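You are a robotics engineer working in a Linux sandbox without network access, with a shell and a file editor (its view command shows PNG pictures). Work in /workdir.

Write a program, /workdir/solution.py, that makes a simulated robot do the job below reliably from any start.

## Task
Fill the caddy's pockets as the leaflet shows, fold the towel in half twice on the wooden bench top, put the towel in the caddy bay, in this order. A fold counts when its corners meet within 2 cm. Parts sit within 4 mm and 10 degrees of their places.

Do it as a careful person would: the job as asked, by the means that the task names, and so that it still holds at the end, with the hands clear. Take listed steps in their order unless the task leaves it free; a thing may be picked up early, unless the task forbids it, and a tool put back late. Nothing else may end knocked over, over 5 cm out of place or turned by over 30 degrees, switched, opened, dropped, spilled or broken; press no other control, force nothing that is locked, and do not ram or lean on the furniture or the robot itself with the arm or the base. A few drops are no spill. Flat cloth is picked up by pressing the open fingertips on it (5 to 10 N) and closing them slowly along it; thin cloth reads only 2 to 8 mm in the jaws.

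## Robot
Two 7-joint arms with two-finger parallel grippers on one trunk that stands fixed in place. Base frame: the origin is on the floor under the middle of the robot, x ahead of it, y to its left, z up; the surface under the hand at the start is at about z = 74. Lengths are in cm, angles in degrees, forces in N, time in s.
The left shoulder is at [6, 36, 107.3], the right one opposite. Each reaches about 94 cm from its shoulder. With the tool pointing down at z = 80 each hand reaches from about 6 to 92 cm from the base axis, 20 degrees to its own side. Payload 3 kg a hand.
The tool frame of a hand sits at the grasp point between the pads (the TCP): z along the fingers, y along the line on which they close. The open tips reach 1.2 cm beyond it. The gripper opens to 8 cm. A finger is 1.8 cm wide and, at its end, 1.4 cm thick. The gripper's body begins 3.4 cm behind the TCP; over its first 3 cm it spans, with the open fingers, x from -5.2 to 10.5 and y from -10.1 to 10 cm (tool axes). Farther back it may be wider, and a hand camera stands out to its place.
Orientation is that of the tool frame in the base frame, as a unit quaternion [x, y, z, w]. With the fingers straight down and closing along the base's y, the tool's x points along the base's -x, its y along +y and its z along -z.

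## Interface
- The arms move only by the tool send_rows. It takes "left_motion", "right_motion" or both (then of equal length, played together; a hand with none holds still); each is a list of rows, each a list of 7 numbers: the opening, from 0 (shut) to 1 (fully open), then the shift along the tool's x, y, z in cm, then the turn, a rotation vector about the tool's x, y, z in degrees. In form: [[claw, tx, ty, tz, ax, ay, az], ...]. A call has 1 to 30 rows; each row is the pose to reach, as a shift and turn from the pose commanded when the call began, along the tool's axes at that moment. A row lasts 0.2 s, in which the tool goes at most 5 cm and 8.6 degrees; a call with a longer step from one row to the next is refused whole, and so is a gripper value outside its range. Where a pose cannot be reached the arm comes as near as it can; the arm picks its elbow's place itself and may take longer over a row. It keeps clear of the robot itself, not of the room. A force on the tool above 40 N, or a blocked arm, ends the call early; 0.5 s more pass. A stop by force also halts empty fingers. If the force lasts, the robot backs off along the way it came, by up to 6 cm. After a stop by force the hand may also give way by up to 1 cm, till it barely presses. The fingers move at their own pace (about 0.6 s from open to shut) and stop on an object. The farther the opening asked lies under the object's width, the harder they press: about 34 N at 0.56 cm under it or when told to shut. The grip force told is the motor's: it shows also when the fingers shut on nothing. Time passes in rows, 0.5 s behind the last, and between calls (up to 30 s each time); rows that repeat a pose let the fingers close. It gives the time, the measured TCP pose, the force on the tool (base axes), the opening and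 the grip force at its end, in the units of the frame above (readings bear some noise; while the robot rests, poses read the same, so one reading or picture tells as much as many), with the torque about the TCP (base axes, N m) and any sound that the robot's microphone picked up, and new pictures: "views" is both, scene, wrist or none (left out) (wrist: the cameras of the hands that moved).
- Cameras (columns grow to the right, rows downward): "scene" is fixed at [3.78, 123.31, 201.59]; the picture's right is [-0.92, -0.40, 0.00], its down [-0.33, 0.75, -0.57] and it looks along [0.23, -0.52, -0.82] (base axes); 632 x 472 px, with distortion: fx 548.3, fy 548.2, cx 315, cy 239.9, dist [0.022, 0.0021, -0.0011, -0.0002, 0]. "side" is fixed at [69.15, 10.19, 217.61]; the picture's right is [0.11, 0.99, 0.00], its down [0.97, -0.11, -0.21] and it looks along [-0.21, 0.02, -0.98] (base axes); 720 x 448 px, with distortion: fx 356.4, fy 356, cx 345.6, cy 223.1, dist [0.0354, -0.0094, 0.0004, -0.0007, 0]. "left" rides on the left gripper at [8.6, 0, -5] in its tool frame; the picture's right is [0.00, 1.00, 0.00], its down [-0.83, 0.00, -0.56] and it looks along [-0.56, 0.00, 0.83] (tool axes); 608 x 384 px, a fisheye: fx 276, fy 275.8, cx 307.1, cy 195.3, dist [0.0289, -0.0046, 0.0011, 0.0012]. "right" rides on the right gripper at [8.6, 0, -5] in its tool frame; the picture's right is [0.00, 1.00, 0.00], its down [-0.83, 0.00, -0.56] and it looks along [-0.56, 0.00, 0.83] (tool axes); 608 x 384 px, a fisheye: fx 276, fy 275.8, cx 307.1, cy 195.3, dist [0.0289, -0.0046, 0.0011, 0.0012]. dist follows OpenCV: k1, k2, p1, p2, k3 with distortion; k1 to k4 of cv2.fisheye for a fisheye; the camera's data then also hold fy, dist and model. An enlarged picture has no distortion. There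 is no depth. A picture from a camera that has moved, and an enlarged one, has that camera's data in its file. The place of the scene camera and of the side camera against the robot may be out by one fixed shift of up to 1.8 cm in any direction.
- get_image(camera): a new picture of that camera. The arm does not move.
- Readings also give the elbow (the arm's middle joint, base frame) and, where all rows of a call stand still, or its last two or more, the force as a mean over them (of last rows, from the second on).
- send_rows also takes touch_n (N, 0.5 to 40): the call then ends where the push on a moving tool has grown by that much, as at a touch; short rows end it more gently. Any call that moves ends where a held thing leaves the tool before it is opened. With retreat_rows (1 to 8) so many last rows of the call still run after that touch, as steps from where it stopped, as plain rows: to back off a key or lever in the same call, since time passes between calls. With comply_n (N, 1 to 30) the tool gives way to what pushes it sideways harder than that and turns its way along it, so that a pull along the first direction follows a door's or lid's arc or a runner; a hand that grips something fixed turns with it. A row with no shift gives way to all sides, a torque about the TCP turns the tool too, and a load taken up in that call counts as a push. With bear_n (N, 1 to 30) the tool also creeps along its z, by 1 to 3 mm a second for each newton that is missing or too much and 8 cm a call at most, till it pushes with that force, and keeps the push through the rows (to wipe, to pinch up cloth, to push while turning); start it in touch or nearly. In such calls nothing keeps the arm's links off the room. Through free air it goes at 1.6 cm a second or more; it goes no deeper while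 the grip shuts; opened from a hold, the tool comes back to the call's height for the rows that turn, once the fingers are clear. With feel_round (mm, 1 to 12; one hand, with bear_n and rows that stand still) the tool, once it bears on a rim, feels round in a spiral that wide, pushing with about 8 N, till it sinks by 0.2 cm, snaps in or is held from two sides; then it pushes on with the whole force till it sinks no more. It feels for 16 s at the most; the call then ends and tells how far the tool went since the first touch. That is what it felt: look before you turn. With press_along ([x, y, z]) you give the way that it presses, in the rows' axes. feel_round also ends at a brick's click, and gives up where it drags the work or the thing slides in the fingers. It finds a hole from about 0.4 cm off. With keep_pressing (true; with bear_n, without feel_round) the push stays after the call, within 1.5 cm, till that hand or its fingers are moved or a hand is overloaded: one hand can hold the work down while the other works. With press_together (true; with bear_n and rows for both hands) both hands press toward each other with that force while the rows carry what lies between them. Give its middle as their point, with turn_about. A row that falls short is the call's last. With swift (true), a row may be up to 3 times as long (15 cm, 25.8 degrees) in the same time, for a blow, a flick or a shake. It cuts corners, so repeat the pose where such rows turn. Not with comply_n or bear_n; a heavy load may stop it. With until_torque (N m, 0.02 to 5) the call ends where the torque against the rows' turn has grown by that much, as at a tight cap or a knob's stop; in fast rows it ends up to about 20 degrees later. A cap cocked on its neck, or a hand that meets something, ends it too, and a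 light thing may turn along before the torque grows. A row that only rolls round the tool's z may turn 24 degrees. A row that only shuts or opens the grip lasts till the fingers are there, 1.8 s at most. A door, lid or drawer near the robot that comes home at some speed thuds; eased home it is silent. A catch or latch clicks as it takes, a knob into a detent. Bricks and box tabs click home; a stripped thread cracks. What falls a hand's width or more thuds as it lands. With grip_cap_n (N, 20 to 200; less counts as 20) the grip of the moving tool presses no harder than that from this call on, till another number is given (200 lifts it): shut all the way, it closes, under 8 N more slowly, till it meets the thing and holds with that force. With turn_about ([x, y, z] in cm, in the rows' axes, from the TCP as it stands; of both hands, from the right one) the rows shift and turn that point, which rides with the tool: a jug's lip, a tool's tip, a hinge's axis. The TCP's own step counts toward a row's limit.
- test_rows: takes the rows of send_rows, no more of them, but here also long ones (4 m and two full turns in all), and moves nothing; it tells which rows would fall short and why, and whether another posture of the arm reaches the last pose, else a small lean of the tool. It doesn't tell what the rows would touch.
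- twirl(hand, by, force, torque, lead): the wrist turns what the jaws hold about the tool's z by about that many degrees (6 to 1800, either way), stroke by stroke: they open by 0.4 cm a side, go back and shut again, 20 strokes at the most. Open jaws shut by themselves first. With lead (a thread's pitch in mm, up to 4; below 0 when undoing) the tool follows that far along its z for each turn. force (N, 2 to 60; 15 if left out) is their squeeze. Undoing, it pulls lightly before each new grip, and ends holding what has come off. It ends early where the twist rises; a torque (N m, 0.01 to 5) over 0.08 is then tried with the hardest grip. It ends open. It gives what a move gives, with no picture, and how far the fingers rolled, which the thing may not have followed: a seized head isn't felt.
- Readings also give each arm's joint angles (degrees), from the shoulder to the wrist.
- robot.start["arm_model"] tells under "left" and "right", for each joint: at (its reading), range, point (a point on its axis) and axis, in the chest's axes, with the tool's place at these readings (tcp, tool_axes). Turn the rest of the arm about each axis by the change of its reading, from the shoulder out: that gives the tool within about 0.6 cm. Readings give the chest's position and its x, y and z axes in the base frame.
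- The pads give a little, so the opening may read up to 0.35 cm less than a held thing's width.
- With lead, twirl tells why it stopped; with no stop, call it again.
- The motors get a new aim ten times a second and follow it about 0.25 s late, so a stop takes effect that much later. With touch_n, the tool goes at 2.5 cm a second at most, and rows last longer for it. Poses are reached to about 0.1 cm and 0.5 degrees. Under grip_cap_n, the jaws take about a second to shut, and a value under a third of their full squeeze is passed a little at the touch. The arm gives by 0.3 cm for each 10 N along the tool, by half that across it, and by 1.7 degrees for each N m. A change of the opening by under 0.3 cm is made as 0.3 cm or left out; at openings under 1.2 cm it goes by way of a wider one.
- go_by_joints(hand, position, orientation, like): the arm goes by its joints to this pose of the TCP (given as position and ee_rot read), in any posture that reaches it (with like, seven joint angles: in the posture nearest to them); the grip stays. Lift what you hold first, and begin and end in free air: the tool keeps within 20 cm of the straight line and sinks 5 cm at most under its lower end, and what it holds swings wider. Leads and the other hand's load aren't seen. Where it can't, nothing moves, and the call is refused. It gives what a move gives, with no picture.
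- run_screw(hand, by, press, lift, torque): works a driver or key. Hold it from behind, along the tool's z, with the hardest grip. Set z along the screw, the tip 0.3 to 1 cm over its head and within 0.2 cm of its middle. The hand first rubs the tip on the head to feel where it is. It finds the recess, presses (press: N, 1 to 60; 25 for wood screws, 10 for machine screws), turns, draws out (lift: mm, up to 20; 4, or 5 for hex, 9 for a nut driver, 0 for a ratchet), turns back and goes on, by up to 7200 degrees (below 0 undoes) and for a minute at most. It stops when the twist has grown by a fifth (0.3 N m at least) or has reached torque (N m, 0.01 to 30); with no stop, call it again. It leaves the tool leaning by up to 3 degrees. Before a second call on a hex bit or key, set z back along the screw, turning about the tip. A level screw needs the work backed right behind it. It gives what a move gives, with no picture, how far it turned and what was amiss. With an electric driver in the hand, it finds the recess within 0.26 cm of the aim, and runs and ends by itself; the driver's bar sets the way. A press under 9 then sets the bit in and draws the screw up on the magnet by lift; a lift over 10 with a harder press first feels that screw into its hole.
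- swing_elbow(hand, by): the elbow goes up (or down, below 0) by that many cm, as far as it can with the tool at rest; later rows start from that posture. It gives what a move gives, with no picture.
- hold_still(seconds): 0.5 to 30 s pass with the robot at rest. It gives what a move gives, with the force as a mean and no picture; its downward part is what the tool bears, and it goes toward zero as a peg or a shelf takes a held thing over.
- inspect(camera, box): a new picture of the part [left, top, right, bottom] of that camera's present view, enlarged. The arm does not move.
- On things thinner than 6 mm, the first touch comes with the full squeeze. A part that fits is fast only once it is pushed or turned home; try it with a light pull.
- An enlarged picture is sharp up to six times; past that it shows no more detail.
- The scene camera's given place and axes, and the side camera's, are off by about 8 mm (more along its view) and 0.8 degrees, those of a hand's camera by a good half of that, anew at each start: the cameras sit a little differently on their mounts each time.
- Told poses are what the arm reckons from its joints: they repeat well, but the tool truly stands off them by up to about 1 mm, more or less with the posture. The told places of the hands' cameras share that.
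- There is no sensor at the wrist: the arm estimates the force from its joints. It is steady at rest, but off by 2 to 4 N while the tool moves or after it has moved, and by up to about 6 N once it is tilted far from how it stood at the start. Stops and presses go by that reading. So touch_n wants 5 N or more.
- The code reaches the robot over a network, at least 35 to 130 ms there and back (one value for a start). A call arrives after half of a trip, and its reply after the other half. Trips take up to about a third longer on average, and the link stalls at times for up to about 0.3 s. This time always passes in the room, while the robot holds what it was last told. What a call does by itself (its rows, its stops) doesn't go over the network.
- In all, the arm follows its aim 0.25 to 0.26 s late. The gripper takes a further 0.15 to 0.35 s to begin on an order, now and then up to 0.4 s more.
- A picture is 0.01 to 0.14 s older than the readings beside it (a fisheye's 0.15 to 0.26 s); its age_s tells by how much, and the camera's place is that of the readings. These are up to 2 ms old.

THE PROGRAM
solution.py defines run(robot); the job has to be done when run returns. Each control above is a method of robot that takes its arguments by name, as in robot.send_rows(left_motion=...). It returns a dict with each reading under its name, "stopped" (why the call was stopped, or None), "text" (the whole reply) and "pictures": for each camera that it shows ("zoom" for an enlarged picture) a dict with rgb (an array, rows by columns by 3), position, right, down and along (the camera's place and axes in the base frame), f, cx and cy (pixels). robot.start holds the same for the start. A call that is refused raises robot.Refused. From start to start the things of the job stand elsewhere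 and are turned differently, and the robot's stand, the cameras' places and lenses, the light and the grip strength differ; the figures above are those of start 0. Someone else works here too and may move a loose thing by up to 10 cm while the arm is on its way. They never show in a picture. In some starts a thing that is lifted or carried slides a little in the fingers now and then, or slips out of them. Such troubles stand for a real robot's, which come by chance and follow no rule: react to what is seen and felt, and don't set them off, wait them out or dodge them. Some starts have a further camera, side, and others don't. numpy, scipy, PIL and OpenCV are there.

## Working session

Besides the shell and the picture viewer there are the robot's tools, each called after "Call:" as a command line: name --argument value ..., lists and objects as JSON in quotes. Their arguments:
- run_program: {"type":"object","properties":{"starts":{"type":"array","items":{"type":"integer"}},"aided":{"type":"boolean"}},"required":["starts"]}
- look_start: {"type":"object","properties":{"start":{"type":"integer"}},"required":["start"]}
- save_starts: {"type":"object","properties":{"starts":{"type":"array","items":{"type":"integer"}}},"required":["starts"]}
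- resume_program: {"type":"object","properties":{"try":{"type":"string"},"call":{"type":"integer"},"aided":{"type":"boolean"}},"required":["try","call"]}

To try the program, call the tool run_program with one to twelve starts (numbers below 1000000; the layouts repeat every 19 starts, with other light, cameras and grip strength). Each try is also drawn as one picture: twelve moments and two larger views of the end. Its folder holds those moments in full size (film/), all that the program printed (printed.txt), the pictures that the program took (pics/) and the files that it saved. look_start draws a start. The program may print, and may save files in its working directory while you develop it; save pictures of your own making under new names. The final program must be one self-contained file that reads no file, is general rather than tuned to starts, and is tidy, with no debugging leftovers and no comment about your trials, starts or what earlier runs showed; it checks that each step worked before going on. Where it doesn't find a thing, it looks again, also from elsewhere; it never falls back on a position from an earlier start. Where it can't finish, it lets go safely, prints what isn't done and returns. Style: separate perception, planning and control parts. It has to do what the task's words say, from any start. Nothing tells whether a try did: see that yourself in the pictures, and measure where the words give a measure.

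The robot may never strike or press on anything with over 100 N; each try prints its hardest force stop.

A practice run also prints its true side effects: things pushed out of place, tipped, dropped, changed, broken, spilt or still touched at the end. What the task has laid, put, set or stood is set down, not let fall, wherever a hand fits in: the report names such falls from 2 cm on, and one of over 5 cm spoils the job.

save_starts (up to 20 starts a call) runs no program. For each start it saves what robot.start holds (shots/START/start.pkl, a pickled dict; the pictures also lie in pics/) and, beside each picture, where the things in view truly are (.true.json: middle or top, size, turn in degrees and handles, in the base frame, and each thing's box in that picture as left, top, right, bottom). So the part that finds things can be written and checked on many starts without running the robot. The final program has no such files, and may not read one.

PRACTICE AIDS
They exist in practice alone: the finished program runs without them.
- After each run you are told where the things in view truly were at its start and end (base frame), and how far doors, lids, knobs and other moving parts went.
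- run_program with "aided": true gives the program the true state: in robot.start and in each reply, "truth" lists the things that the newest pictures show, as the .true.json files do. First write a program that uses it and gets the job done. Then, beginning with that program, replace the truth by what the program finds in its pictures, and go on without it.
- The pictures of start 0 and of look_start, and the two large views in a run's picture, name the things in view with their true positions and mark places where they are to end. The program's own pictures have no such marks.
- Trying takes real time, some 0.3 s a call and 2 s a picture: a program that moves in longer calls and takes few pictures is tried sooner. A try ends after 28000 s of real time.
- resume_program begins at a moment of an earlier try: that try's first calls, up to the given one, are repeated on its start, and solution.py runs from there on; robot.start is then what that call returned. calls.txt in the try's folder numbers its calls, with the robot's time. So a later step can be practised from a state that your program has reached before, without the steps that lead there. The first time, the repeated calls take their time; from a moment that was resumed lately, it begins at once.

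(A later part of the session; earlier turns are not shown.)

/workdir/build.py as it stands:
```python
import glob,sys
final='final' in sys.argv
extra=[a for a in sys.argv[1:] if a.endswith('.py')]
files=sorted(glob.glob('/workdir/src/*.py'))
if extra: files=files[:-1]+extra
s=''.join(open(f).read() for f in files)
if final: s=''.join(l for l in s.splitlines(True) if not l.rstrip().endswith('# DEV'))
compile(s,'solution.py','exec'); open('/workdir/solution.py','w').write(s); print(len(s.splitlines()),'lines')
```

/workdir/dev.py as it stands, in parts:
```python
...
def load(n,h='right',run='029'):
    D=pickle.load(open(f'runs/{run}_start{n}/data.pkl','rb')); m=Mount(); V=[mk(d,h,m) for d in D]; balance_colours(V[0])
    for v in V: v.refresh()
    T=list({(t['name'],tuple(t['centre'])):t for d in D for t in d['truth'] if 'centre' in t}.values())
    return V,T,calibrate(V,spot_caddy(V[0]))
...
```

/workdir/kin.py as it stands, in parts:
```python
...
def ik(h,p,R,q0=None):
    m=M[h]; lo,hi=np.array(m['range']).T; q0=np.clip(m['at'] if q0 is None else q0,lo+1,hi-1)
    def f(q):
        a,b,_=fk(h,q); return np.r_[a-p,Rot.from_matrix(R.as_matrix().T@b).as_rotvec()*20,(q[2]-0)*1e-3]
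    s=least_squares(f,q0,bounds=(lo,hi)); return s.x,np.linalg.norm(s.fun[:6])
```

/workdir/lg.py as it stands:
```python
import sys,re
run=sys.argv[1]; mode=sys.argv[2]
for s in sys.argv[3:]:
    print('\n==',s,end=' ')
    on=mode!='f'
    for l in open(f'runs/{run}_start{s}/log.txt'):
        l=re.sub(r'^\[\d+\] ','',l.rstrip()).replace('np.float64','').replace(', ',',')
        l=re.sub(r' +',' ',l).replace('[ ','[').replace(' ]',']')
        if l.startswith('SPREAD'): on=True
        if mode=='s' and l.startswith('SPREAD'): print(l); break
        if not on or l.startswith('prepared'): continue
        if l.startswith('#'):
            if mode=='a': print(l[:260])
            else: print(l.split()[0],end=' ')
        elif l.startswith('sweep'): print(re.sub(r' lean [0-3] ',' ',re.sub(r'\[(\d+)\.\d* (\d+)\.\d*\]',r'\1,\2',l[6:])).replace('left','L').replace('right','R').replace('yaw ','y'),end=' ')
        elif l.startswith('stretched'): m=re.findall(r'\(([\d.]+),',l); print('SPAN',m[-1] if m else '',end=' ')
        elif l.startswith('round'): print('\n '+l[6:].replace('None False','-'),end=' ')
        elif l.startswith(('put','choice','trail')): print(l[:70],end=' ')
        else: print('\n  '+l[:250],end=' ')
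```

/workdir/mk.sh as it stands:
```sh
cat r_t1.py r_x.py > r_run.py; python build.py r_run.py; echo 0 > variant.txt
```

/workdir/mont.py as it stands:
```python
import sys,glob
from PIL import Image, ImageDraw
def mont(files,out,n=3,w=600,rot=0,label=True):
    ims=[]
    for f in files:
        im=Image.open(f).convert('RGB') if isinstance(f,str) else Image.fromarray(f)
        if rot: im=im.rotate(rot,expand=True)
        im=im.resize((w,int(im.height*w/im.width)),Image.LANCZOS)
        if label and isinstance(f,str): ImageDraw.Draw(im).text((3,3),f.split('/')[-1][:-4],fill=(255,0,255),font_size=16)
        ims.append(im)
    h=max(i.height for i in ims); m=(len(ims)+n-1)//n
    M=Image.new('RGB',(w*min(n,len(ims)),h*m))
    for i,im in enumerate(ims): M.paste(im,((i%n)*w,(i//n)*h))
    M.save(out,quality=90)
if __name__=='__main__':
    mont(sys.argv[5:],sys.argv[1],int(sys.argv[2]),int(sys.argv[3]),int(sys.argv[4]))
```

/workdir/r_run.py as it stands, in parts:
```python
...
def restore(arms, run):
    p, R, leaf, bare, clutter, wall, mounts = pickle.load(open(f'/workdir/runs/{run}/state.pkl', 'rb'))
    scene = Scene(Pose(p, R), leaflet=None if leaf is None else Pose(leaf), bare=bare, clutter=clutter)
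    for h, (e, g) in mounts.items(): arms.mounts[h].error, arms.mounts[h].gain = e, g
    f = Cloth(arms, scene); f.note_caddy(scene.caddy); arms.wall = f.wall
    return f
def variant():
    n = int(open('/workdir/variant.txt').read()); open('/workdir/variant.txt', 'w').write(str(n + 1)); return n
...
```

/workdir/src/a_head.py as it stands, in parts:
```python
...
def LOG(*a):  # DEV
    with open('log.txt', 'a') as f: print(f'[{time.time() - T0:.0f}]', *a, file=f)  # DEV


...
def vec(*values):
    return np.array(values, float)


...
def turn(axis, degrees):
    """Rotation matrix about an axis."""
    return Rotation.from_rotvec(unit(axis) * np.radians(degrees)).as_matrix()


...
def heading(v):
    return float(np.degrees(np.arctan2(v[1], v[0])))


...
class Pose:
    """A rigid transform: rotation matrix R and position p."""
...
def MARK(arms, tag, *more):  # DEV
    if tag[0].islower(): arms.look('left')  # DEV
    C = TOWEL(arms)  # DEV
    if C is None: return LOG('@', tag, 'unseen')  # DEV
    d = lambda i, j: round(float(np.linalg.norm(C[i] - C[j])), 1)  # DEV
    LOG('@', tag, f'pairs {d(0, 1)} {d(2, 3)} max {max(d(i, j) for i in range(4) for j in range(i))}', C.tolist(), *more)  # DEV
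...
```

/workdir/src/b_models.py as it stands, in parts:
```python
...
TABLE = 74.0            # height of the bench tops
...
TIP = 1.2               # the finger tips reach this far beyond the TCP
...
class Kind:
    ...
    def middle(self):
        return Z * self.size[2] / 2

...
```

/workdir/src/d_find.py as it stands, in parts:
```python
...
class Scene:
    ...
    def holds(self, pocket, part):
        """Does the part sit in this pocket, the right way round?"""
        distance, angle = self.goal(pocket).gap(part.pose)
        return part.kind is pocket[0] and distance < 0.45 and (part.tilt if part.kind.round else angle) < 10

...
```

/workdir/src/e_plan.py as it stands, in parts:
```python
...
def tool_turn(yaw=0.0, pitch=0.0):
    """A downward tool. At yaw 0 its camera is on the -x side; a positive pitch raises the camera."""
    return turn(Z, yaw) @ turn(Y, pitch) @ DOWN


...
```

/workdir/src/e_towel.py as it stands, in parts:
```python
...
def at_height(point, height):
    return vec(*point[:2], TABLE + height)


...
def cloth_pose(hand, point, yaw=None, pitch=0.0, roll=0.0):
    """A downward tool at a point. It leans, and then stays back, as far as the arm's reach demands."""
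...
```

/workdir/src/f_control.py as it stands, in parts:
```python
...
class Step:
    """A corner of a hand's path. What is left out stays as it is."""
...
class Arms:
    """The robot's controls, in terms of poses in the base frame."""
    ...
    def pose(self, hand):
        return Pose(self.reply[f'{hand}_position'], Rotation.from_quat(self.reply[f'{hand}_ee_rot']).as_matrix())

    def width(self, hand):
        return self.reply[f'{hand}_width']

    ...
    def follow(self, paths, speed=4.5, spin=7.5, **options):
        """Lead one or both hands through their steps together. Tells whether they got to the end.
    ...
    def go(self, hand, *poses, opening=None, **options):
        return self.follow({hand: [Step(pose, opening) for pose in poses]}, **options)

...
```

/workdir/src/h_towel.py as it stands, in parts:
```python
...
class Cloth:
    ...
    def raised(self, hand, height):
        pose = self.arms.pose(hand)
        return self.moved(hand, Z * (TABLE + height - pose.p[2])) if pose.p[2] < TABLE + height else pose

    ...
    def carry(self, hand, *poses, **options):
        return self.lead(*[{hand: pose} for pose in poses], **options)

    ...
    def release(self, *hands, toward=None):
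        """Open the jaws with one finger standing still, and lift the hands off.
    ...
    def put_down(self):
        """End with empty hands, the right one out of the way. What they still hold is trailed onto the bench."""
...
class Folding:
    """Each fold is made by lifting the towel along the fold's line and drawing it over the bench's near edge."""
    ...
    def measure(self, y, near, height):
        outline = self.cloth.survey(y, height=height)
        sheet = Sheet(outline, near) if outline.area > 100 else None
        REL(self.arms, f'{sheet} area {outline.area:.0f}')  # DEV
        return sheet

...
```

View /workdir/v/m.png

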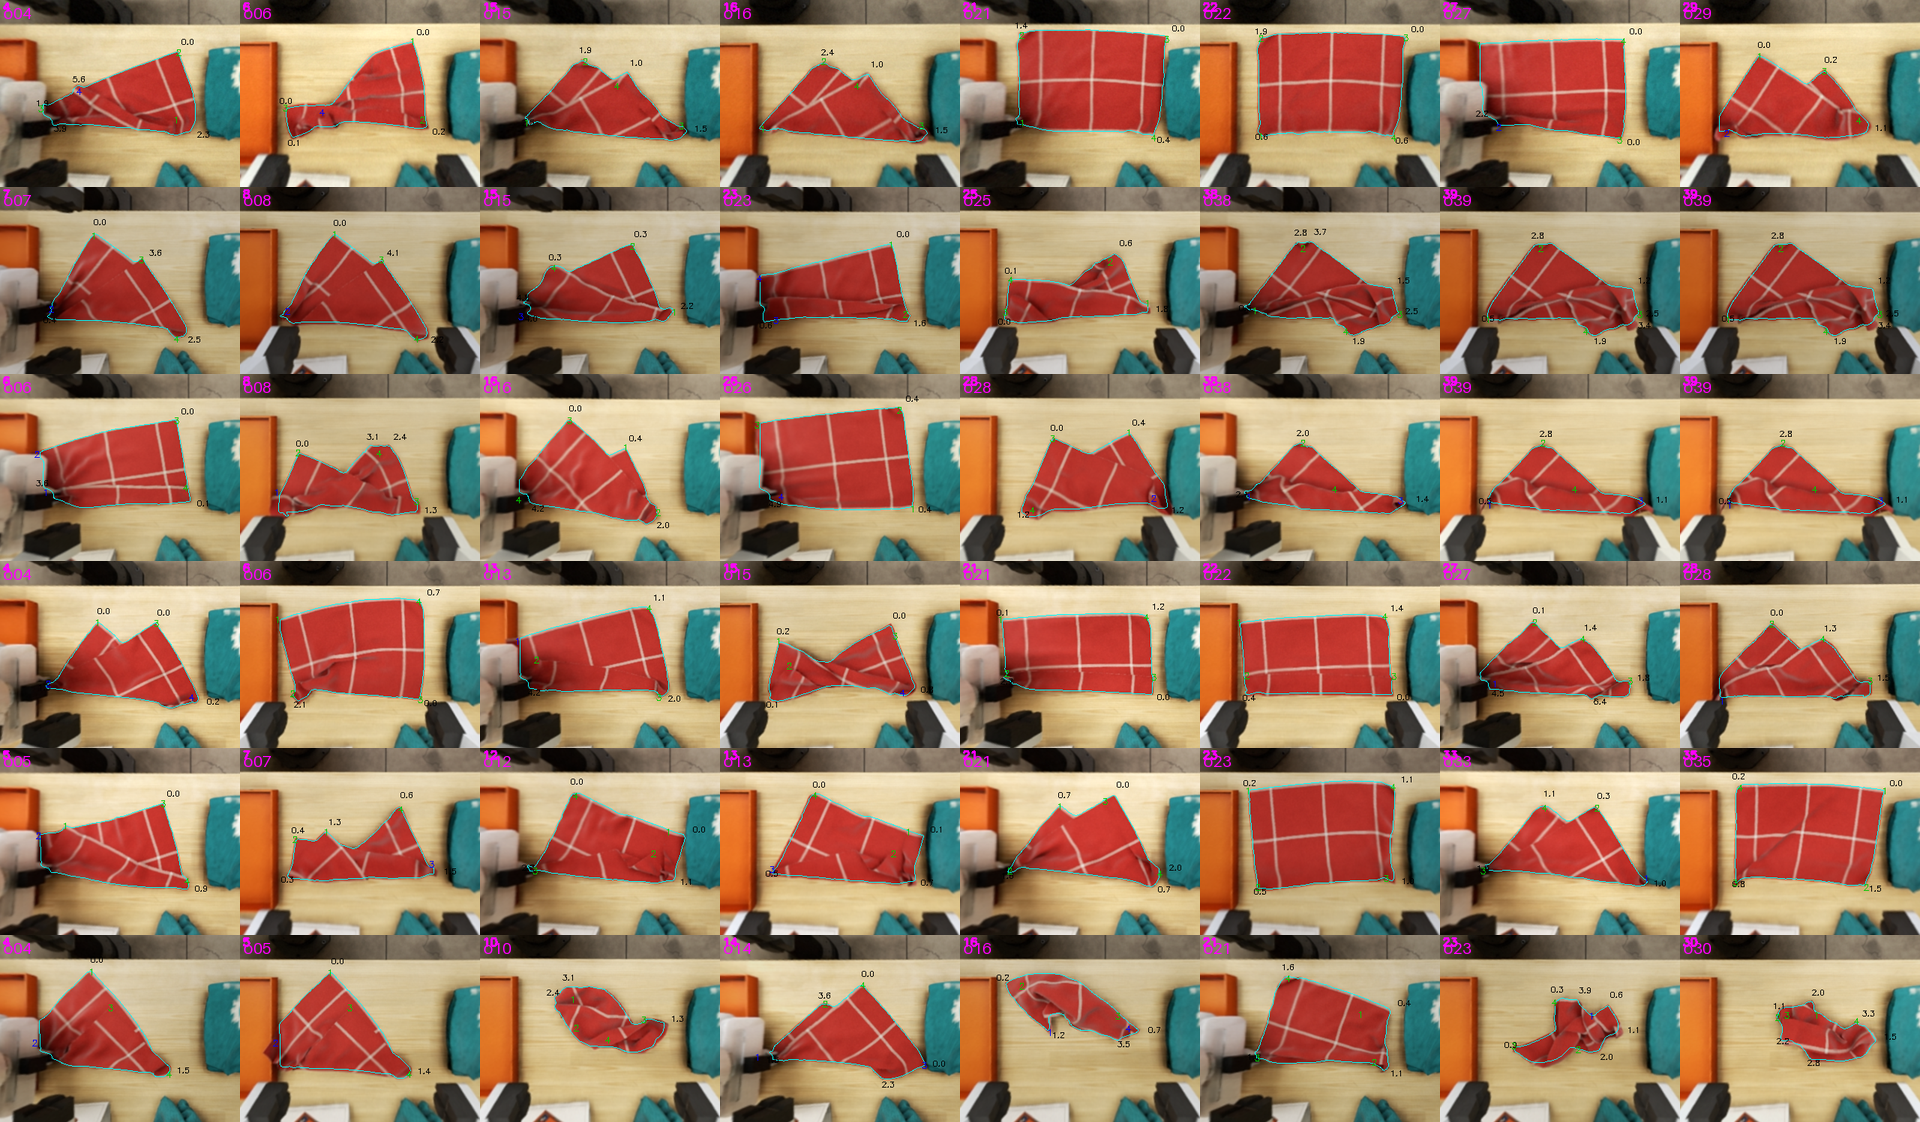

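```bash
cd /workdir; grep -n "def slide" -A22 ex.py; for s in 42 48 49; do tail -22 runs/090_start$s/calls.txt | cut -c1-110; python lg.py 090 f $s; done; sed -n 20,90p src/a_head.py; grep -n "def tool_turn" -B3 -A75 src/e_plan.py
```

```text
106:def slide(x,h,p,yaw,D,turn=0,w=7,F=6,z=74):
107-    R=rz(yaw)*DOWN; g=w/8
108-    x.move(h,[p[0],p[1],84],R,g); x.move(h,[p[0],p[1],z+3.5],R,v=3); x.move(h,[p[0],p[1],z+1.65],R,v=.6)
109-    x.rows(h,[[g,0,0,0,0,0,0]]*4,bear_n=F)
110-    n=int(max(np.linalg.norm(D)/1.2,abs(turn)/5,2))+1; k=(n+29)//30; n=(n+k-1)//k
111-    for _ in range(k):
112-        t=x.pose(h)[1].inv().apply([D[0]/k,D[1]/k,0])
113-        x.rows(h,[[g,*(t*i/n),0,0,-turn/k*i/n] for i in range(1,n+1)],bear_n=F)
114-    x.move(h,x.pose(h)[0]+[0,0,8],v=2)
151 301.6 s send_rows
152 304.4 s send_rows
153 305.4 s send_rows
154 309.4 s send_rows
155 309.5 s get_image
156 312.9 s send_rows
157 312.9 s get_image
158 316.7 s send_rows
159 316.7 s get_image
160 320.6 s send_rows
161 322.2 s send_rows
162 323.4 s send_rows
163 326.7 s send_rows
164 330.1 s send_rows
165 334.3 s send_rows
166 338.8 s send_rows
167 341.6 s send_rows
168 342.6 s send_rows
169 346.5 s send_rows
170 346.6 s get_image
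171 349.9 s send_rows
172 350.0 s get_image

== 42 
  SPREAD 225.9 L 47,65 y-89 w0.19 R 47,29 y91 w0.55 #17 
  @ sheet [42.81 45.08] h90 size [39.85 13.63] notch [0.91 0.1 1.28 1.86] area 532 | pairs 1.2 1.7 max 40.3 [37.0,24.8] [[0.0,0.0,0.1],[-0.5,1.1,0.3],[0.3,40.3,0.7],[0.1,38.7,0.1]] L 49,45 y-0 w0.5 
  clamped 0.38 #18 
  @ sheet [45.84 55.76] h2 size [19.88 13.86] notch [0.39 0.49 0.75 0.51] area 274 | pairs 0.6 0.7 max 1.3 [35.9,62.4] [[0.0,0.0,0.1],[0.5,0.0,0.4],[0.4,-0.6,0.1],[0.3,-1.3,0.3]] 
  caddy [-0.03 -0.18 0.] 0.85 L 55,56 y-88 w0.82 #19 
  @ sheet [49.63 11.91] h7 size [19.91 14.33] notch [2.35 1.01 1.28 0.56] area 271 | pairs 1.4 4.2 max 5.1 [41.4,18.6] [[0.0,0.0,0.7],[1.0,-0.6,1.4],[-2.5,-4.2,0.7],[-0.2,-0.7,0.7]] 88 205.3 s send_rows
89 208.1 s send_rows
90 209.0 s send_rows
91 213.0 s send_rows
92 213.1 s get_image
93 216.5 s send_rows
94 216.5 s get_image
95 221.0 s send_rows
96 221.0 s get_image
97 226.1 s send_rows
98 227.8 s send_rows
99 229.1 s send_rows
100 232.5 s send_rows
101 235.8 s send_rows
102 240.0 s send_rows
103 244.6 s send_rows
104 247.4 s send_rows
105 248.3 s send_rows
106 252.4 s send_rows
107 252.4 s get_image
108 255.8 s send_rows
109 255.9 s get_image

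== 48 
  SPREAD 121.7 L 46,65 y-90 w0.24 R 46,29 y90 w0.28 #7 
  @ sheet [42.67 45.83] h90 size [38.63 14.27] notch [0.73 0.09 0.71 0.2] area 531 | pairs 0.7 0.4 max 39.4 [36.6,26.2] [[0.0,0.0,0.6],[-0.2,0.0,1.3],[-0.5,39.4,0.3],[-0.3,39.1,0.1]] L 49,45 y-0 w0.32 
  clamped 0.4 #8 
  @ sheet [45.59 55.82] h3 size [19.91 13.61] notch [0.34 0.18 0.42 0.74] area 270 | pairs 0.8 0.9 max 1.6 [35.6,62.0] [[0.0,0.0,0.8],[0.0,0.1,1.6],[0.4,0.4,0.1],[-0.3,-0.2,0.2]] 
  caddy [-0.03 -0.07 0.] 0.83 L 55,56 y-87 w0.56 #9 
  @ sheet [50.17 12.3] h0 size [19.94 15.] notch [1.86 0.61 1.19 1.22] area 285 | pairs 3.1 0.2 max 3.2 [40.2,18.1] [[0.0,0.0,1.2],[2.2,2.1,2.0],[0.0,0.1,0.7],[0.0,0.0,0.9]] 86 196.2 s send_rows
87 199.1 s send_rows
88 200.0 s send_rows
89 204.1 s send_rows
90 204.2 s get_image
91 207.5 s send_rows
92 207.6 s get_image
93 212.0 s send_rows
94 212.0 s get_image
95 215.8 s send_rows
96 218.3 s send_rows
97 219.5 s send_rows
98 222.8 s send_rows
99 226.2 s send_rows
100 230.4 s send_rows
101 235.1 s send_rows
102 237.9 s send_rows
103 238.8 s send_rows
104 242.8 s send_rows
105 242.8 s get_image
106 246.2 s send_rows
107 246.2 s get_image

== 49 
  SPREAD 120.3 
   134.4 stopped in row 12 (left hand): the held thing left the tool; l [51.77 65.59 75.43] F[0.4 0.5 0.] w0.56 r [51.76 29.88 75.49] F[1.1 -0.9 2.6] w0.56 [[0.19,0.25],[0.16,0.6]] L 51,65 y-90 w0.25 R 51,29 y90 lean 5 w0.25 #6 
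  @ sheet [42.96 45.1] h92 size [38.66 14.22] notch [1.16 0.02 0.98 0.33] area 518 | pairs 0.6 0.6 max 39.9 [37.4,24.9] [[0.0,0.0,0.1],[-0.4,0.2,0.5],[-1.1,39.9,0.3],[-0.6,39.6,0.1]] L 49,45 y2 w0.28 
  clamped 0.37 #7 
  @ sheet [45.73 56.26] h3 size [19.69 13.62] notch [0.35 0.24 0.33 0.65] area 267 | pairs 0.6 1.3 max 1.3 [35.3,62.1] [[0.0,0.0,0.3],[0.1,0.3,0.8],[0.7,0.4,0.1],[0.1,-0.8,0.2]] 
  caddy [0.48 -0.02 0.] 0.89 L 55,56 y-87 w0.78 #8 
  @ sheet [50.8 12.34] h4 size [19.98 14.06] notch [2.28 1.04 1.26 0.62] area 267 | pairs 0.7 4.0 max 4.0 [42.3,18.6] [[0.0,0.0,0.8],[-0.1,-0.4,1.4],[-2.7,-2.2,0.7],[0.1,0.6,0.7]]     with open('log.txt', 'a') as f: print(f'[{time.time() - T0:.0f}]', *a, file=f)  # DEV


# ======================================================================================
# Geometry
# ======================================================================================

X, Y, Z = np.eye(3)


def vec(*values):
    return np.array(values, float)


def unit(v):
    v = np.asarray(v, float)
    return v / (np.linalg.norm(v, axis=-1, keepdims=True) + 1e-12)


def turn(axis, degrees):
    """Rotation matrix about an axis."""
    return Rotation.from_rotvec(unit(axis) * np.radians(degrees)).as_matrix()


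def rotvec(matrix):
    """Rotation vector of a matrix, in degrees."""
    return Rotation.from_matrix(matrix).as_rotvec(degrees=True)


def heading(v):
    return float(np.degrees(np.arctan2(v[1], v[0])))


def angle_between(a, b):
    return float(np.degrees(np.arccos(np.clip(unit(a) @ unit(b), -1, 1))))


def wrap(degrees, period=360.0):
    return (degrees + period / 2) % period - period / 2


class Pose:
    """A rigid transform: rotation matrix R and position p."""

    def __init__(self, p=(0, 0, 0), R=np.eye(3)):
        self.p, self.R = np.array(p, float), np.array(R, float)

    def __matmul__(self, other):
        return Pose(self.p + self.R @ other.p, self.R @ other.R)

    def __call__(self, points):
        return np.asarray(points, float) @ self.R.T + self.p

    def __repr__(self): return f'<{self.p} yaw {heading(self.R[:, 0]):.1f} z {self.R[:, 2]}>'  # DEV
    def inv(self):
        return Pose(-self.R.T @ self.p, self.R.T)

    def shifted(self, shift):
        return Pose(self.p + shift, self.R)

    def nudged(self, step):
        """Moved by a shift and a rotation vector (radians), both along its own axes."""
        return self @ Pose(step[:3], Rotation.from_rotvec(step[3:]).as_matrix())

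    def towards(self, other, share):
        spin = Rotation.from_rotvec(share * rotvec(self.R.T @ other.R), degrees=True)
        return Pose(self.p + share * (other.p - self.p), self.R @ spin.as_matrix())

    def gap(self, other):
        """Distance and angle to another pose."""
        return np.linalg.norm(self.p - other.p), np.linalg.norm(rotvec(self.R.T @ other.R))
10-WRIST_TRAVEL = 152.0                               # how far the yaw may go to either side of that
11-
12-
13:def tool_turn(yaw=0.0, pitch=0.0):
14-    """A downward tool. At yaw 0 its camera is on the -x side; a positive pitch raises the camera."""
15-    return turn(Z, yaw) @ turn(Y, pitch) @ DOWN
16-
17-
18-def middle_yaw(hand, point):
19-    return heading(point - SHOULDERS[hand]) + WRIST_MIDDLE[hand]
20-
21-
22-def yaw_and_lean(hand, pose):
23-    """A tool's yaw, unwound to lie within the wrist's travel, and its lean as a rotation vector."""
24-    along = pose.R[:, 2]
25-    upright = turn(np.cross(along, -Z) + 1e-9, angle_between(along, -Z)) @ pose.R
26-    middle = middle_yaw(hand, pose.p)
27-    yaw = middle + wrap(heading(-upright[:, 0]) - middle)
28-    return yaw, rotvec(tool_turn(yaw).T @ pose.R)
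29-
30-
31-def wrist_strain(hand, pose):
32-    """0 in the middle of the wrist's travel and 1 at its ends."""
33-    return abs(yaw_and_lean(hand, pose)[0] - middle_yaw(hand, pose.p)) / WRIST_TRAVEL
34-
35-
36-def steps_between(hand, start, end, count):
37-    """Tool poses evenly spaced from one pose (left out) to another, turning the way that the wrist can."""
38-    (yaw0, lean0), (yaw1, lean1) = yaw_and_lean(hand, start), yaw_and_lean(hand, end)
39-    return [Pose(start.p + t * (end.p - start.p), tool_turn(yaw0 + t * (yaw1 - yaw0))
40-                 @ Rotation.from_rotvec(lean0 + t * (lean1 - lean0), degrees=True).as_matrix())
41-            for t in np.arange(1, count + 1) / count]
42-
43-
44-def turn_between(hand, start, end):
45-    (yaw0, lean0), (yaw1, lean1) = yaw_and_lean(hand, start), yaw_and_lean(hand, end)
46-    return abs(yaw1 - yaw0) + np.linalg.norm(lean1 - lean0)
47-
48-
49-def viewpoint(hand, target, yaw, slant, distance):
50-    """The tool pose whose camera looks at a point along a heading, slanted so far from the vertical."""
51-    middle = middle_yaw(hand, target)
52-    R = tool_turn(middle + np.clip(wrap(yaw - middle), -140, 140), 34 - slant)
53-    return Pose(target - R @ (distance * vec(-0.559, 0, 0.829) + vec(8.6, 0, -5)), R)
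54-
55-
56-def box_surface(low, high, spacing):
57-    axes = [np.linspace(a, b, int(np.ceil((b - a) / spacing)) + 1) for a, b in zip(low, high)]
58-    points = np.stack(np.meshgrid(*axes), -1).reshape(-1, 3)
59-    return points[(np.isclose(points, low) | np.isclose(points, high)).any(1)]
60-
61-
62-@functools.lru_cache(maxsize=64)
63-def hand_points(opening):
64-    """Points on the gripper's surface, closest together at the finger tips."""
65-    return np.vstack([box_surface(low, high, 0.45 + 0.12 * abs(high[2] - TIP)) for low, high in hand_boxes(opening)])
66-
67-
68-@functools.lru_cache(maxsize=None)
69-def part_points(kind):
70-    return np.vstack([box_surface(s.corners.min(0), s.corners.max(0), 0.6) for s in kind.solids if s.facing is None])
71-
72-
73-class Relief:
74-    """The heights of all that stands on the benches, on a fine level grid."""
75-    STEP = 0.125
76-    MARGINS = (0.12, 0.25, 0.45, 0.8, 1.3)
77-
78-    def __init__(self, scene, without=(), clutter_height=7.0):
79-        self.origin = GROUND[0, 0, :2]
80-        fine = int(0.5 / self.STEP)
81-        self.heights = np.float32(TABLE + clutter_height * scene.clutter).repeat(fine, 0).repeat(fine, 1)
82-        solids = scene.fixtures() + [(s, scene.leaflet) for s in LEAFLET if scene.leaflet]
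83-        solids += [(s, p.pose) for p in scene.parts if p not in without for s in p.kind.solids if s.facing is None]
84-        for solid, pose in solids:
85-            self._add(pose(solid.corners))
86-        self.swollen = []
87-        for margin in self.MARGINS:
88-            size = 2 * int(round(margin / self.STEP)) + 1
```

```bash
cd /workdir && grep -n "BENCH_EDGE\|^TIP\|^OPEN\|^TABLE" src/*.py | head -5; grep -n "def hand_boxes" -A14 src/*.py; cat > r_x.py <<'EOF'
def slide(cloth, packet, goal, way, press=6):
    arms = cloth.arms
    def on(middle, along, h): return cloth_pose('left', at_height(middle + 2.5 * along, TIP + h), heading(along) - 90)
    arms.follow({'left': [Step(cloth.raised('left', 14)), Step(on(packet.middle, packet.along, 10), 7.0), Step(on(packet.middle, packet.along, 2))]})
    arms.go('left', on(packet.middle, packet.along, 0.5), speed=0.6)
    arms.follow({'left': [Step(rows=4)]}, bear_n=press)
    h = arms.pose('left').p[2] - TABLE - TIP
    arms.follow({'left': [Step(on(goal, way, h)), Step()]}, speed=1.0, spin=4, bear_n=press)
    arms.go('left', cloth.raised('left', 10), speed=2)
def scoop_pose(x, y, z, w, tilt):
    R = turn(Y, -tilt) @ tool_turn(-90); u = vec(np.cos(np.radians(tilt)), 0, np.sin(np.radians(tilt)))
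    return Pose(vec(x, y, TABLE + z) + w / 2 * u - TIP * R[:, 2], R)
def run(robot):
    v = variant(); src, over, tilt = [('090_start49', 4.0, 45), ('090_start48', 4.0, 45), ('090_start42', 4.0, 45)][v]
    arms = Arms(robot); cloth = restore(arms, src); f = Folding(cloth)
    try:
        packet = f.measure(30, X, 0.5); y = packet.middle[1]; E = 30.5
        slide(cloth, packet, vec(E - over + packet.size[0] / 2, y, 0), X)
        packet = f.measure(30, X, 0.5); y = packet.middle[1]
        low = 1.4 - 8 * np.sin(np.radians(tilt))
        ok = arms.go('left', scoop_pose(E - 4, y, 10, 8, tilt), scoop_pose(E - 4.5, y, low, 8, tilt), opening=8.0, speed=3); MARK(arms, 'down', ok)
        if not ok: return
        ok = arms.go('left', scoop_pose(E - 0.5, y, low, 8, tilt), speed=1); MARK(arms, 'under', ok)
        ok = arms.follow({'left': [Step(scoop_pose(E - 0.5, y, -0.6, 2.8, tilt), 2.8, rows=8), Step()]}); MARK(arms, 'half', ok)
        ok = arms.follow({'left': [Step(scoop_pose(E - 0.5, y, 0.4, 0.4, tilt), 0.0, rows=6), Step(rows=2)]}); MARK(arms, 'shut', ok, arms.width('left'))
        if not cloth.holds('left'): return
        caddy = cloth.scene.caddy
        def over_(x, height, roll=0): return cloth_pose('left', caddy((x, 4, height)), heading(caddy.R[:, 0]) - 90, roll=roll)
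        cloth.carry('left', scoop_pose(E + 2, y, 8, 0.4, tilt), cloth_pose('left', vec(E + 8, y, TABLE + 24)), speed=2); MARK(arms, 'hang')
        ok = cloth.carry('left', over_(-19, 24), speed=2.5) and cloth.carry('left', over_(-19, 16), over_(-9, 8), over_(1, 4.5, 22), over_(6.5, 3.0, 22), speed=2); MARK(arms, 'laid', ok)
        cloth.release('left', toward=X); MARK(arms, 'free')
        cloth.put_down(); f.measure(-10, X, 1.1)
    except Exception: LOG(__import__('traceback').format_exc())
EOF
sh mk.sh
```

```text
src/b_models.py:7:TABLE = 74.0            # height of the bench tops
src/b_models.py:8:BENCH_EDGE = 30.5       # x of the wooden bench's near edge
src/b_models.py:9:TIP = 1.2               # the finger tips reach this far beyond the TCP
src/b_models.py:10:OPEN = 8.0              # widest opening of the jaws
src/d_find.py:144:    brown[GROUND[..., 0] < BENCH_EDGE + 1] = 0
src/b_models.py:45:def hand_boxes(opening):
src/b_models.py-46-    """The gripper as boxes (low corner, high corner) in the tool frame; the fingers come first."""
src/b_models.py-47-    h = opening / 2
src/b_models.py-48-    finger = [((-0.9, h, -1.0), (0.9, h + 1.4, TIP)),
src/b_models.py-49-              ((-1.1, h + 0.3, -2.2), (1.1, h + 2.0, -1.0)),
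src/b_models.py-50-              ((-1.1, h + 0.6, -3.6), (1.1, h + 2.6, -2.2))]
src/b_models.py-51-    mirrored = [((lo[0], -hi[1], lo[2]), (hi[0], -lo[1], hi[2])) for lo, hi in finger]
src/b_models.py-52-    body = [((-2.4, -10.1, -5.0), (2.4, 10.1, -3.4)),
src/b_models.py-53-            ((-3.2, -10.4, -11.0), (3.2, 10.4, -5.0)),
src/b_models.py-54-            ((-5.2, -3.0, -9.0), (0.0, 3.0, -3.5)),
src/b_models.py-55-            ((0.0, -2.0, -10.0), (10.5, 2.0, -3.5)),
src/b_models.py-56-            ((-5.0, -5.0, -30.0), (5.0, 5.0, -11.0))]
src/b_models.py-57-    return np.array(finger + mirrored + body, float)
src/b_models.py-58-
src/b_models.py-59-
2360 lines
```

Call:
resume_program --try "090_start49" --call 94 --aided true

```text
start 49: the program ran to its end; ended at 242 s after 15 calls; force stops 0; side effects: none; picture: runs/091_start49/film.png
truly, at the start (base frame, cm): spare servo middle [42.5, -15.3, 77.2], turned -111.0 degrees; grease pot middle [53.1, -13.2, 77.6], turned -90.0 degrees; fuse case middle [36.4, -11.2, 77.3], turned 123.0 degrees; spare motor middle [49.6, -23.7, 75.8], turned 175.0 degrees; purple cell middle [62.9, -11.0, 78.6], turned -90.0 degrees; purple cell middle [48.1, -9.1, 78.6], turned -145.0 degrees; battery pack middle [58.0, -13.2, 78.7], turned -90.0 degrees; towel middle [52.4, 38.2, 76.0], its own corners [[57.0, 38.3, 74.1], [63.3, 45.2, 76.3], [51.5, 47.0, 76.0], [42.3, 31.0, 74.1]], 28% lying open; wooden bench top top [67.5, 37.0, 74.0], turned 90.0 degrees; caddy bay top [50.5, 12.9, 74.6], turned -90.0 degrees; spares board middle [50.5, -13.2, 75.2], turned -90.0 degrees; pit caddy middle [50.5, 9.0, 75.5], turned -90.0 degrees; pit kit leaflet middle [79.0, 23.9, 87.3], turned -86.0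 degrees; cube relay middle [62.7, -51.2, 76.9], turned -90.0 degrees; driver module middle [68.3, -51.4, 76.6], turned -90.0 degrees
truly, at the end (base frame, cm): spare servo middle [42.5, -15.3, 77.2], turned -111.0 degrees; grease pot middle [53.1, -13.2, 77.6], turned -90.0 degrees; fuse case middle [36.4, -11.2, 77.3], turned 123.0 degrees; spare motor middle [49.6, -23.7, 75.8], turned 175.0 degrees; purple cell middle [62.9, -11.0, 78.6], turned -90.0 degrees; purple cell middle [48.1, -9.1, 78.6], turned -145.0 degrees; battery pack middle [58.0, -13.2, 78.7], turned -90.0 degrees; towel middle [36.2, 56.3, 74.0], its own corners [[28.7, 62.7, 71.1], [27.1, 62.9, 72.5], [29.3, 63.0, 71.1], [28.6, 61.9, 70.8]], 24% lying open; wooden bench top top [67.5, 37.0, 74.0], turned 90.0 degrees; caddy bay top [50.5, 12.9, 74.6], turned -90.0 degrees; folded team t-shirt middle [49.0, 77.7, 77.1], turned -89.0 degrees; spares board middle [50.5, -13.2, 75.2], turned -90.0 degrees; folded team t-shirt middle [49.8, 78.2, 75.0], turned -91.0 degrees; pit caddy middle [50.5, 9.0, 75.5], turned -90.0 degrees; processor module middle [57.1, -52.8, 76.4], turned -90.0 degrees; cube relay middle [62.7, -51.2, 76.9], turned -90.0 degrees
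```

```bash
cd /workdir && cut -c1-420 runs/091_start49/log.txt; ls runs/091_start49/pics | tail -5; python mont.py v/m.png 2 600 0 $(ls runs/091_start49/pics/*_left.png | tail -3) runs/091_start49/film/$(ls runs/091_start49/film | tail -1)
```

```text
[633] #0 219.8 [[35.3, 62.1, 74.3], [35.4, 62.4, 74.8], [36.0, 62.5, 74.1], [35.4, 61.3, 74.2]] area 271 [(36.2,48.9 a87 s13/19), (55.6,50.2 a91 s19/13), (55.6,63.7 a86 s13/20), (35.5,62.5 a90 s20/13)]
[633] @ sheet [45.85 56.34] h3 size [19.95 13.65] notch [0.3  0.28 0.42 0.75] area 271 | pairs 0.6 1.3 max 1.3 [35.3, 62.1] [[0.0, 0.0, 0.3], [0.1, 0.3, 0.8], [0.7, 0.4, 0.1], [0.1, -0.8, 0.2]]
[679] #1 237.1 [[28.7, 62.7, 71.1], [27.1, 62.9, 72.5], [29.3, 63.0, 71.1], [28.6, 61.9, 70.8]] area 227 [(29.6,49.4 a88 s13/15), (45.6,49.7 a89 s15/13), (46.1,63.2 a83 s13/18), (28.0,63.5 a70 s17/10)]
[679] @ sheet [37.21 56.38] h-1 size [17.34 13.67] notch [0.1  1.59 0.24 0.46] area 227 | pairs 2.1 1.3 max 2.6 [28.7, 62.7] [[0.0, 0.0, -2.9], [-1.6, 0.2, -1.5], [0.6, 0.3, -2.9], [-0.1, -0.8, -3.2]]
[684]    SHORT [[18.33, 9.22]] [<[27.98 56.38 73.42] yaw 90.0 z [ 0.71 -0.   -0.71]>] time_s: 241.9 | left_position: [32.04, 57.06, 91.28] | left_ee_rot: [0.67, 0.674, 0.236, 0.203] | left_wrist_force: [0.4, 2.7, -1.7] | left_moment: [-0.36, -0.09, -0.41] | left_width: 7.94 | left_grip_force: 0.0 | 
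[686] @ down pairs 2.1 1.3 max 2.6 [[28.7, 62.7, 71.1], [27.1, 62.9, 72.5], [29.3, 63.0, 71.1], [28.6, 61.9, 70.8]] False
134_left.png
136_left.json
136_left.png
138_left.json
138_left.png
```

View /workdir/v/m.png

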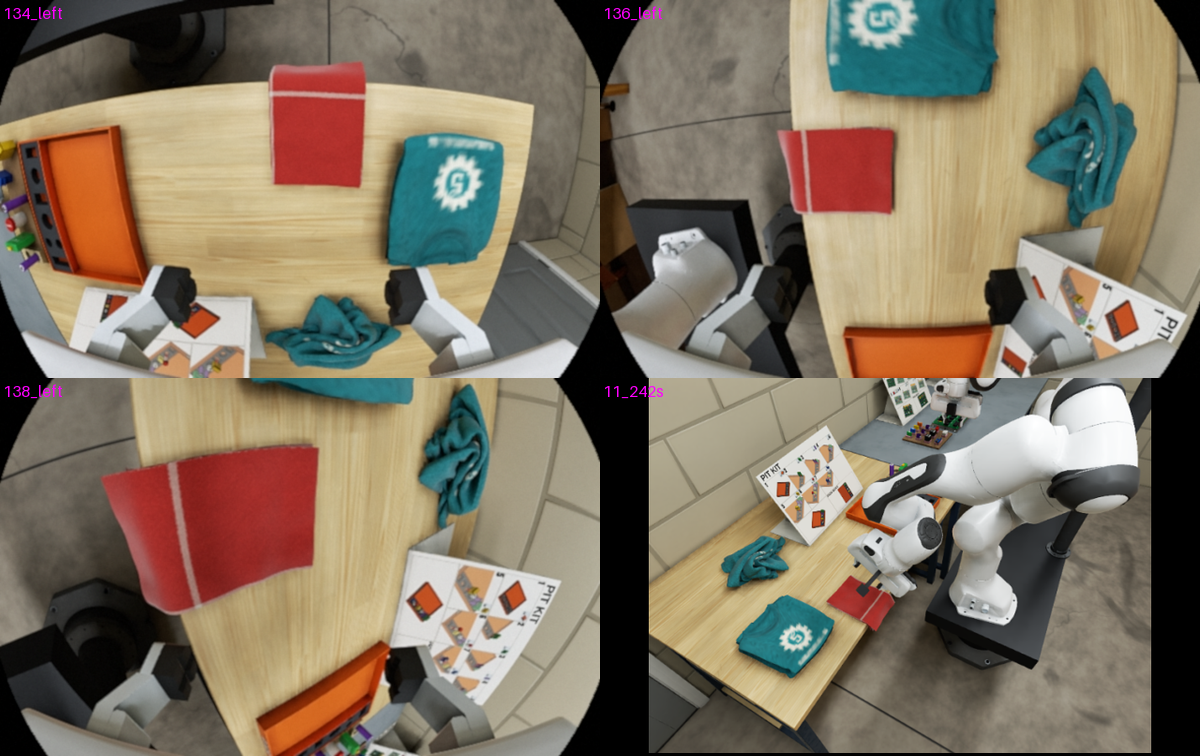

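```bash
cd /workdir && cat kin.py; python - <<'EOF'
import pickle
s=pickle.load(open('/workdir/shots/0/start.pkl','rb'))
print(s['arm_model']['left'])
EOF
```

```text
import numpy as np, pickle
from scipy.spatial.transform import Rotation as Rot
from scipy.optimize import least_squares
d=pickle.load(open('/workdir/shots/0/start.pkl','rb')); M=d['arm_model']; C=np.array(d['chest position'])
def fk(h,q):
    m=M[h]; R=np.eye(3); t=np.zeros(3); pts=[]
    for a,p,ax,qq in zip(m['at'],m['point'],m['axis'],q):
        p=np.array(p); pts.append(R@p+t+C); r=Rot.from_rotvec(np.radians(qq-a)*np.array(ax)/np.linalg.norm(ax)).as_matrix()
        t=R@(p-r@p)+t; R=R@r
    return R@m['tcp']+t+C, R@np.array(m['tool_axes']).T, np.array(pts)
def ik(h,p,R,q0=None):
    m=M[h]; lo,hi=np.array(m['range']).T; q0=np.clip(m['at'] if q0 is None else q0,lo+1,hi-1)
    def f(q):
        a,b,_=fk(h,q); return np.r_[a-p,Rot.from_matrix(R.as_matrix().T@b).as_rotvec()*20,(q[2]-0)*1e-3]
    s=least_squares(f,q0,bounds=(lo,hi)); return s.x,np.linalg.norm(s.fun[:6])
{'at': [5.47, -17.13, 6.32, 135.32, 2.1, 61.71, 10.56], 'range': [[-164.0, 164.0], [-99.0, 99.0], [-164.0, 164.0], [6.0, 174.0], [-164.0, 164.0], [-33.0, 179.0], [-209.0, 119.0]], 'point': [[6.0, 36.0, 0.0], [6.0, 36.0, 0.0], [-3.27, 36.89, 30.2], [4.45, 35.24, 32.61], [41.49, 28.06, 21.69], [41.49, 28.06, 21.69], [50.14, 26.45, 10.99]], 'axis': [[0.0, 0.0, -1.0], [0.0953, 0.9955, 0.0], [0.2932, -0.0281, -0.9556], [0.1994, 0.9794, 0.0324], [-0.8659, 0.1606, 0.4737], [0.1824, 0.9832, 0.0001], [-0.0004, 0.0, 1.0]], 'slides': [False, False, False, False, False, False, False], 'tcp': [50.14, 26.45, 0.99], 'tool_axes': [[-1.0, -0.0009, -0.0004], [-0.0009, 1.0, 0.0], [0.0004, 0.0, -1.0]]}
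```

```bash
cd /workdir && cat > t24.py <<'EOF'
from kin import *
def T(ax,d): return Rot.from_rotvec(np.radians(d)*np.array(ax,float))
DOWN=Rot.from_quat([0,1,0,0])
def R(yaw,tilt,side): return T((0,1,0),-tilt)*T((1,0,0),-side)*T((0,0,1),yaw)*DOWN   # side>0: wrist toward +y
for y in (50,54,58,64):
  for side in (0,15,25):
    out=[]
    for x,z in ((29,73),(33,73)):
      q=np.array([-40,0,0,150,0,30,0.]);q,e=ik('left',np.array([x,y,z+5]),R(90,0,0),q)
      for tilt in (0,10,20,30,40,50):
        q,e=ik('left',np.array([x,y,z]),R(90,tilt,side),q)
        if tilt>=20: out.append(f'{tilt}:'+('--' if e>.05 else f'{q[1]:.0f},{q[3]:.0f},{q[4]:.0f},{q[5]:.0f}'))
      out.append('|')
    print(y,side,*out)
EOF
python t24.py; grep -o "left_joint angles[^|]*" runs/091_start49/log.txt | head
```

```text
50 0 20:-- 30:-- 40:-- 50:-- | 20:-- 30:-- 40:-- 50:-- |
50 15 20:21,160,110,25 30:21,161,115,34 40:23,163,116,44 50:27,163,112,55 | 20:22,156,109,24 30:22,157,117,33 40:24,159,119,44 50:27,160,118,55 |
50 25 20:21,159,89,32 30:22,160,96,38 40:25,160,98,46 50:28,159,97,55 | 20:23,155,89,32 30:23,156,98,38 40:25,157,102,46 50:28,156,102,55 |
54 0 20:-- 30:-- 40:-- 50:-- | 20:-- 30:-- 40:-- 50:-- |
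54 15 20:22,157,100,25 30:22,158,106,33 40:24,159,107,43 50:27,159,105,53 | 20:23,153,99,24 30:23,154,108,32 40:25,155,111,42 50:27,156,111,53 |
54 25 20:22,156,79,32 30:23,156,87,38 40:25,156,90,46 50:29,155,90,54 | 20:24,152,80,32 30:25,152,89,38 40:26,153,94,46 50:29,152,95,55 |
58 0 20:34,166,-31,-33 30:-- 40:-- 50:65,164,-39,-33 | 20:34,162,-33,-31 30:-- 40:-- 50:-- |
58 15 20:23,154,89,25 30:23,154,97,33 40:25,154,100,42 50:28,154,99,52 | 20:24,150,89,24 30:25,151,99,32 40:26,151,104,42 50:28,151,104,52 |
58 25 20:24,152,70,33 30:25,152,78,39 40:27,151,83,46 50:30,150,84,54 | 20:25,148,71,33 30:26,148,81,39 40:28,148,86,46 50:30,148,89,54 |
64 0 20:34,156,-50,-25 30:40,156,-52,-33 40:49,155,-54,-33 50:58,151,-67,-33 | 20:49,142,-114,11 30:60,141,-127,11 40:70,139,-138,7 50:83,139,-130,6 |
64 15 20:25,148,75,26 30:26,148,85,33 40:27,147,89,42 50:30,147,90,52 | 20:27,144,75,26 30:27,144,87,33 40:28,145,93,41 50:31,144,95,51 |
64 25 20:27,145,58,35 30:28,145,67,41 40:29,144,73,48 50:32,143,76,56 | 20:28,142,60,36 30:29,141,70,41 40:30,141,77,47 50:33,140,80,55 |
```

```bash
cd /workdir && python - <<'EOF'
s=open('r_x.py').read()
a=s.index('def scoop_pose')
s=s[:a]+'''def scoop_pose(x, y, z, w, tilt, side=16):
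    R = turn(Y, -tilt) @ turn(X, -side) @ tool_turn(90); u = vec(np.cos(np.radians(tilt)), 0, np.sin(np.radians(tilt)))
    return Pose(vec(x, y, TABLE + z) + w / 2 * u - (TIP + 0.2) * R[:, 2], R)
def run(robot):
    v = variant(); src, over, tilt = [('090_start49', 3.4, 45), ('090_start48', 3.4, 45), ('090_start42', 3.4, 45)][v]
    arms = Arms(robot); cloth = restore(arms, src); f = Folding(cloth)
    try:
        packet = f.measure(30, X, 0.5); y = packet.middle[1]; E = 30.5
        slide(cloth, packet, vec(E - over + packet.size[0] / 2, y, 0), X); MARK(arms, 'slid')
        low = -3.2
        ok = arms.go('left', cloth_pose('left', vec(44, y, TABLE + 18), 90), scoop_pose(40, y, 14, 8, 0, 25), scoop_pose(32, y, 8, 8, tilt, 25), scoop_pose(E - 5, y, 2, 8, tilt), scoop_pose(E - 5, y, low, 8, tilt), opening=8.0, speed=3, spin=6); MARK(arms, 'down', ok, arms.reply['left_joint angles'])
        if not ok: return
        ok = arms.go('left', scoop_pose(E - 0.5, y, low, 8, tilt), speed=1); MARK(arms, 'under', ok)
        ok = arms.follow({'left': [Step(scoop_pose(E - 0.5, y, -0.3, 3.0, tilt), 3.0, rows=8), Step()]}); MARK(arms, 'half', ok)
        ok = arms.follow({'left': [Step(scoop_pose(E - 0.5, y, 0.4, 0.4, tilt), 0.0, rows=6), Step(rows=2)]}); MARK(arms, 'shut', ok, arms.width('left'))
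        if not cloth.holds('left'): return
        caddy = cloth.scene.caddy
        def over_(x, height, roll=0): return cloth_pose('left', caddy((x, 4, height)), heading(caddy.R[:, 0]) - 90, roll=roll)
        ok = cloth.carry('left', scoop_pose(E + 4, y, 10, 0.4, tilt, 25), scoop_pose(E + 12, y, 22, 0.4, 0, 25), cloth_pose('left', vec(E + 12, y, TABLE + 24), 90), speed=2, spin=5); MARK(arms, 'hang', ok)
        ok = cloth.carry('left', over_(-19, 24), speed=2.5, spin=6) and cloth.carry('left', over_(-19, 16), over_(-9, 8), over_(1, 4.5, 22), over_(6.5, 3.0, 22), speed=2); MARK(arms, 'laid', ok)
        cloth.release('left', toward=X); MARK(arms, 'free')
        cloth.put_down(); f.measure(-10, X, 1.1)
    except Exception: LOG(__import__('traceback').format_exc())
'''
open('r_x.py','w').write(s)
EOF
sh mk.sh
```

```text
2359 lines
```

Call:
resume_program --try "090_start49" --call 94 --aided true

```text
start 49: the program ran to its end; ended at 275 s after 31 calls; force stops 0; side effects: none; picture: runs/092_start49/film.png
truly, at the start (base frame, cm): spare servo middle [42.5, -15.3, 77.2], turned -111.0 degrees; grease pot middle [53.1, -13.2, 77.6], turned -90.0 degrees; fuse case middle [36.4, -11.2, 77.3], turned 123.0 degrees; spare motor middle [49.6, -23.7, 75.8], turned 175.0 degrees; purple cell middle [62.9, -11.0, 78.6], turned -90.0 degrees; purple cell middle [48.1, -9.1, 78.6], turned -145.0 degrees; battery pack middle [58.0, -13.2, 78.7], turned -90.0 degrees; towel middle [52.4, 38.2, 76.0], its own corners [[57.0, 38.3, 74.1], [63.3, 45.2, 76.3], [51.5, 47.0, 76.0], [42.3, 31.0, 74.1]], 28% lying open; wooden bench top top [67.5, 37.0, 74.0], turned 90.0 degrees; caddy bay top [50.5, 12.9, 74.6], turned -90.0 degrees; spares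 board middle [50.5, -13.2, 75.2], turned -90.0 degrees; pit caddy middle [50.5, 9.0, 75.5], turned -90.0 degrees; pit kit leaflet middle [79.0, 23.9, 87.3], turned -86.0 degrees; cube relay middle [62.7, -51.2, 76.9], turned -90.0 degrees; driver module middle [68.3, -51.4, 76.6], turned -90.0 degrees
truly, at the end (base frame, cm): spare servo middle [42.5, -15.3, 77.2], turned -111.0 degrees; grease pot middle [53.1, -13.2, 77.6], turned -90.0 degrees; fuse case middle [36.4, -11.2, 77.3], turned 123.0 degrees; spare motor middle [49.6, -23.7, 75.8], turned 175.0 degrees; purple cell middle [62.9, -11.0, 78.6], turned -90.0 degrees; purple cell middle [48.1, -9.1, 78.6], turned -145.0 degrees; battery pack middle [58.0, -13.2, 78.7], turned -90.0 degrees; towel middle [51.3, 11.5, 75.2], its own corners [[61.8, 7.4, 74.8], [61.9, 7.7, 75.1], [60.6, 6.3, 74.7], [61.7, 7.7, 74.7]], 26% lying open; wooden bench top top [67.5, 37.0, 74.0], turned 90.0 degrees; caddy bay top [50.5, 12.9, 74.6], turned -90.0 degrees; spares board middle [50.5, -13.2, 75.2], turned -90.0 degrees; pit caddy middle [50.5, 9.0, 75.5], turned -90.0 degrees; pit kit leaflet middle [79.0, 23.9, 87.3], turned -86.0 degrees; processor module middle [57.1, -52.8, 76.4], turned -90.0 degrees; cube relay middle [62.7, -51.2, 76.9], turned -90.0 degrees
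```

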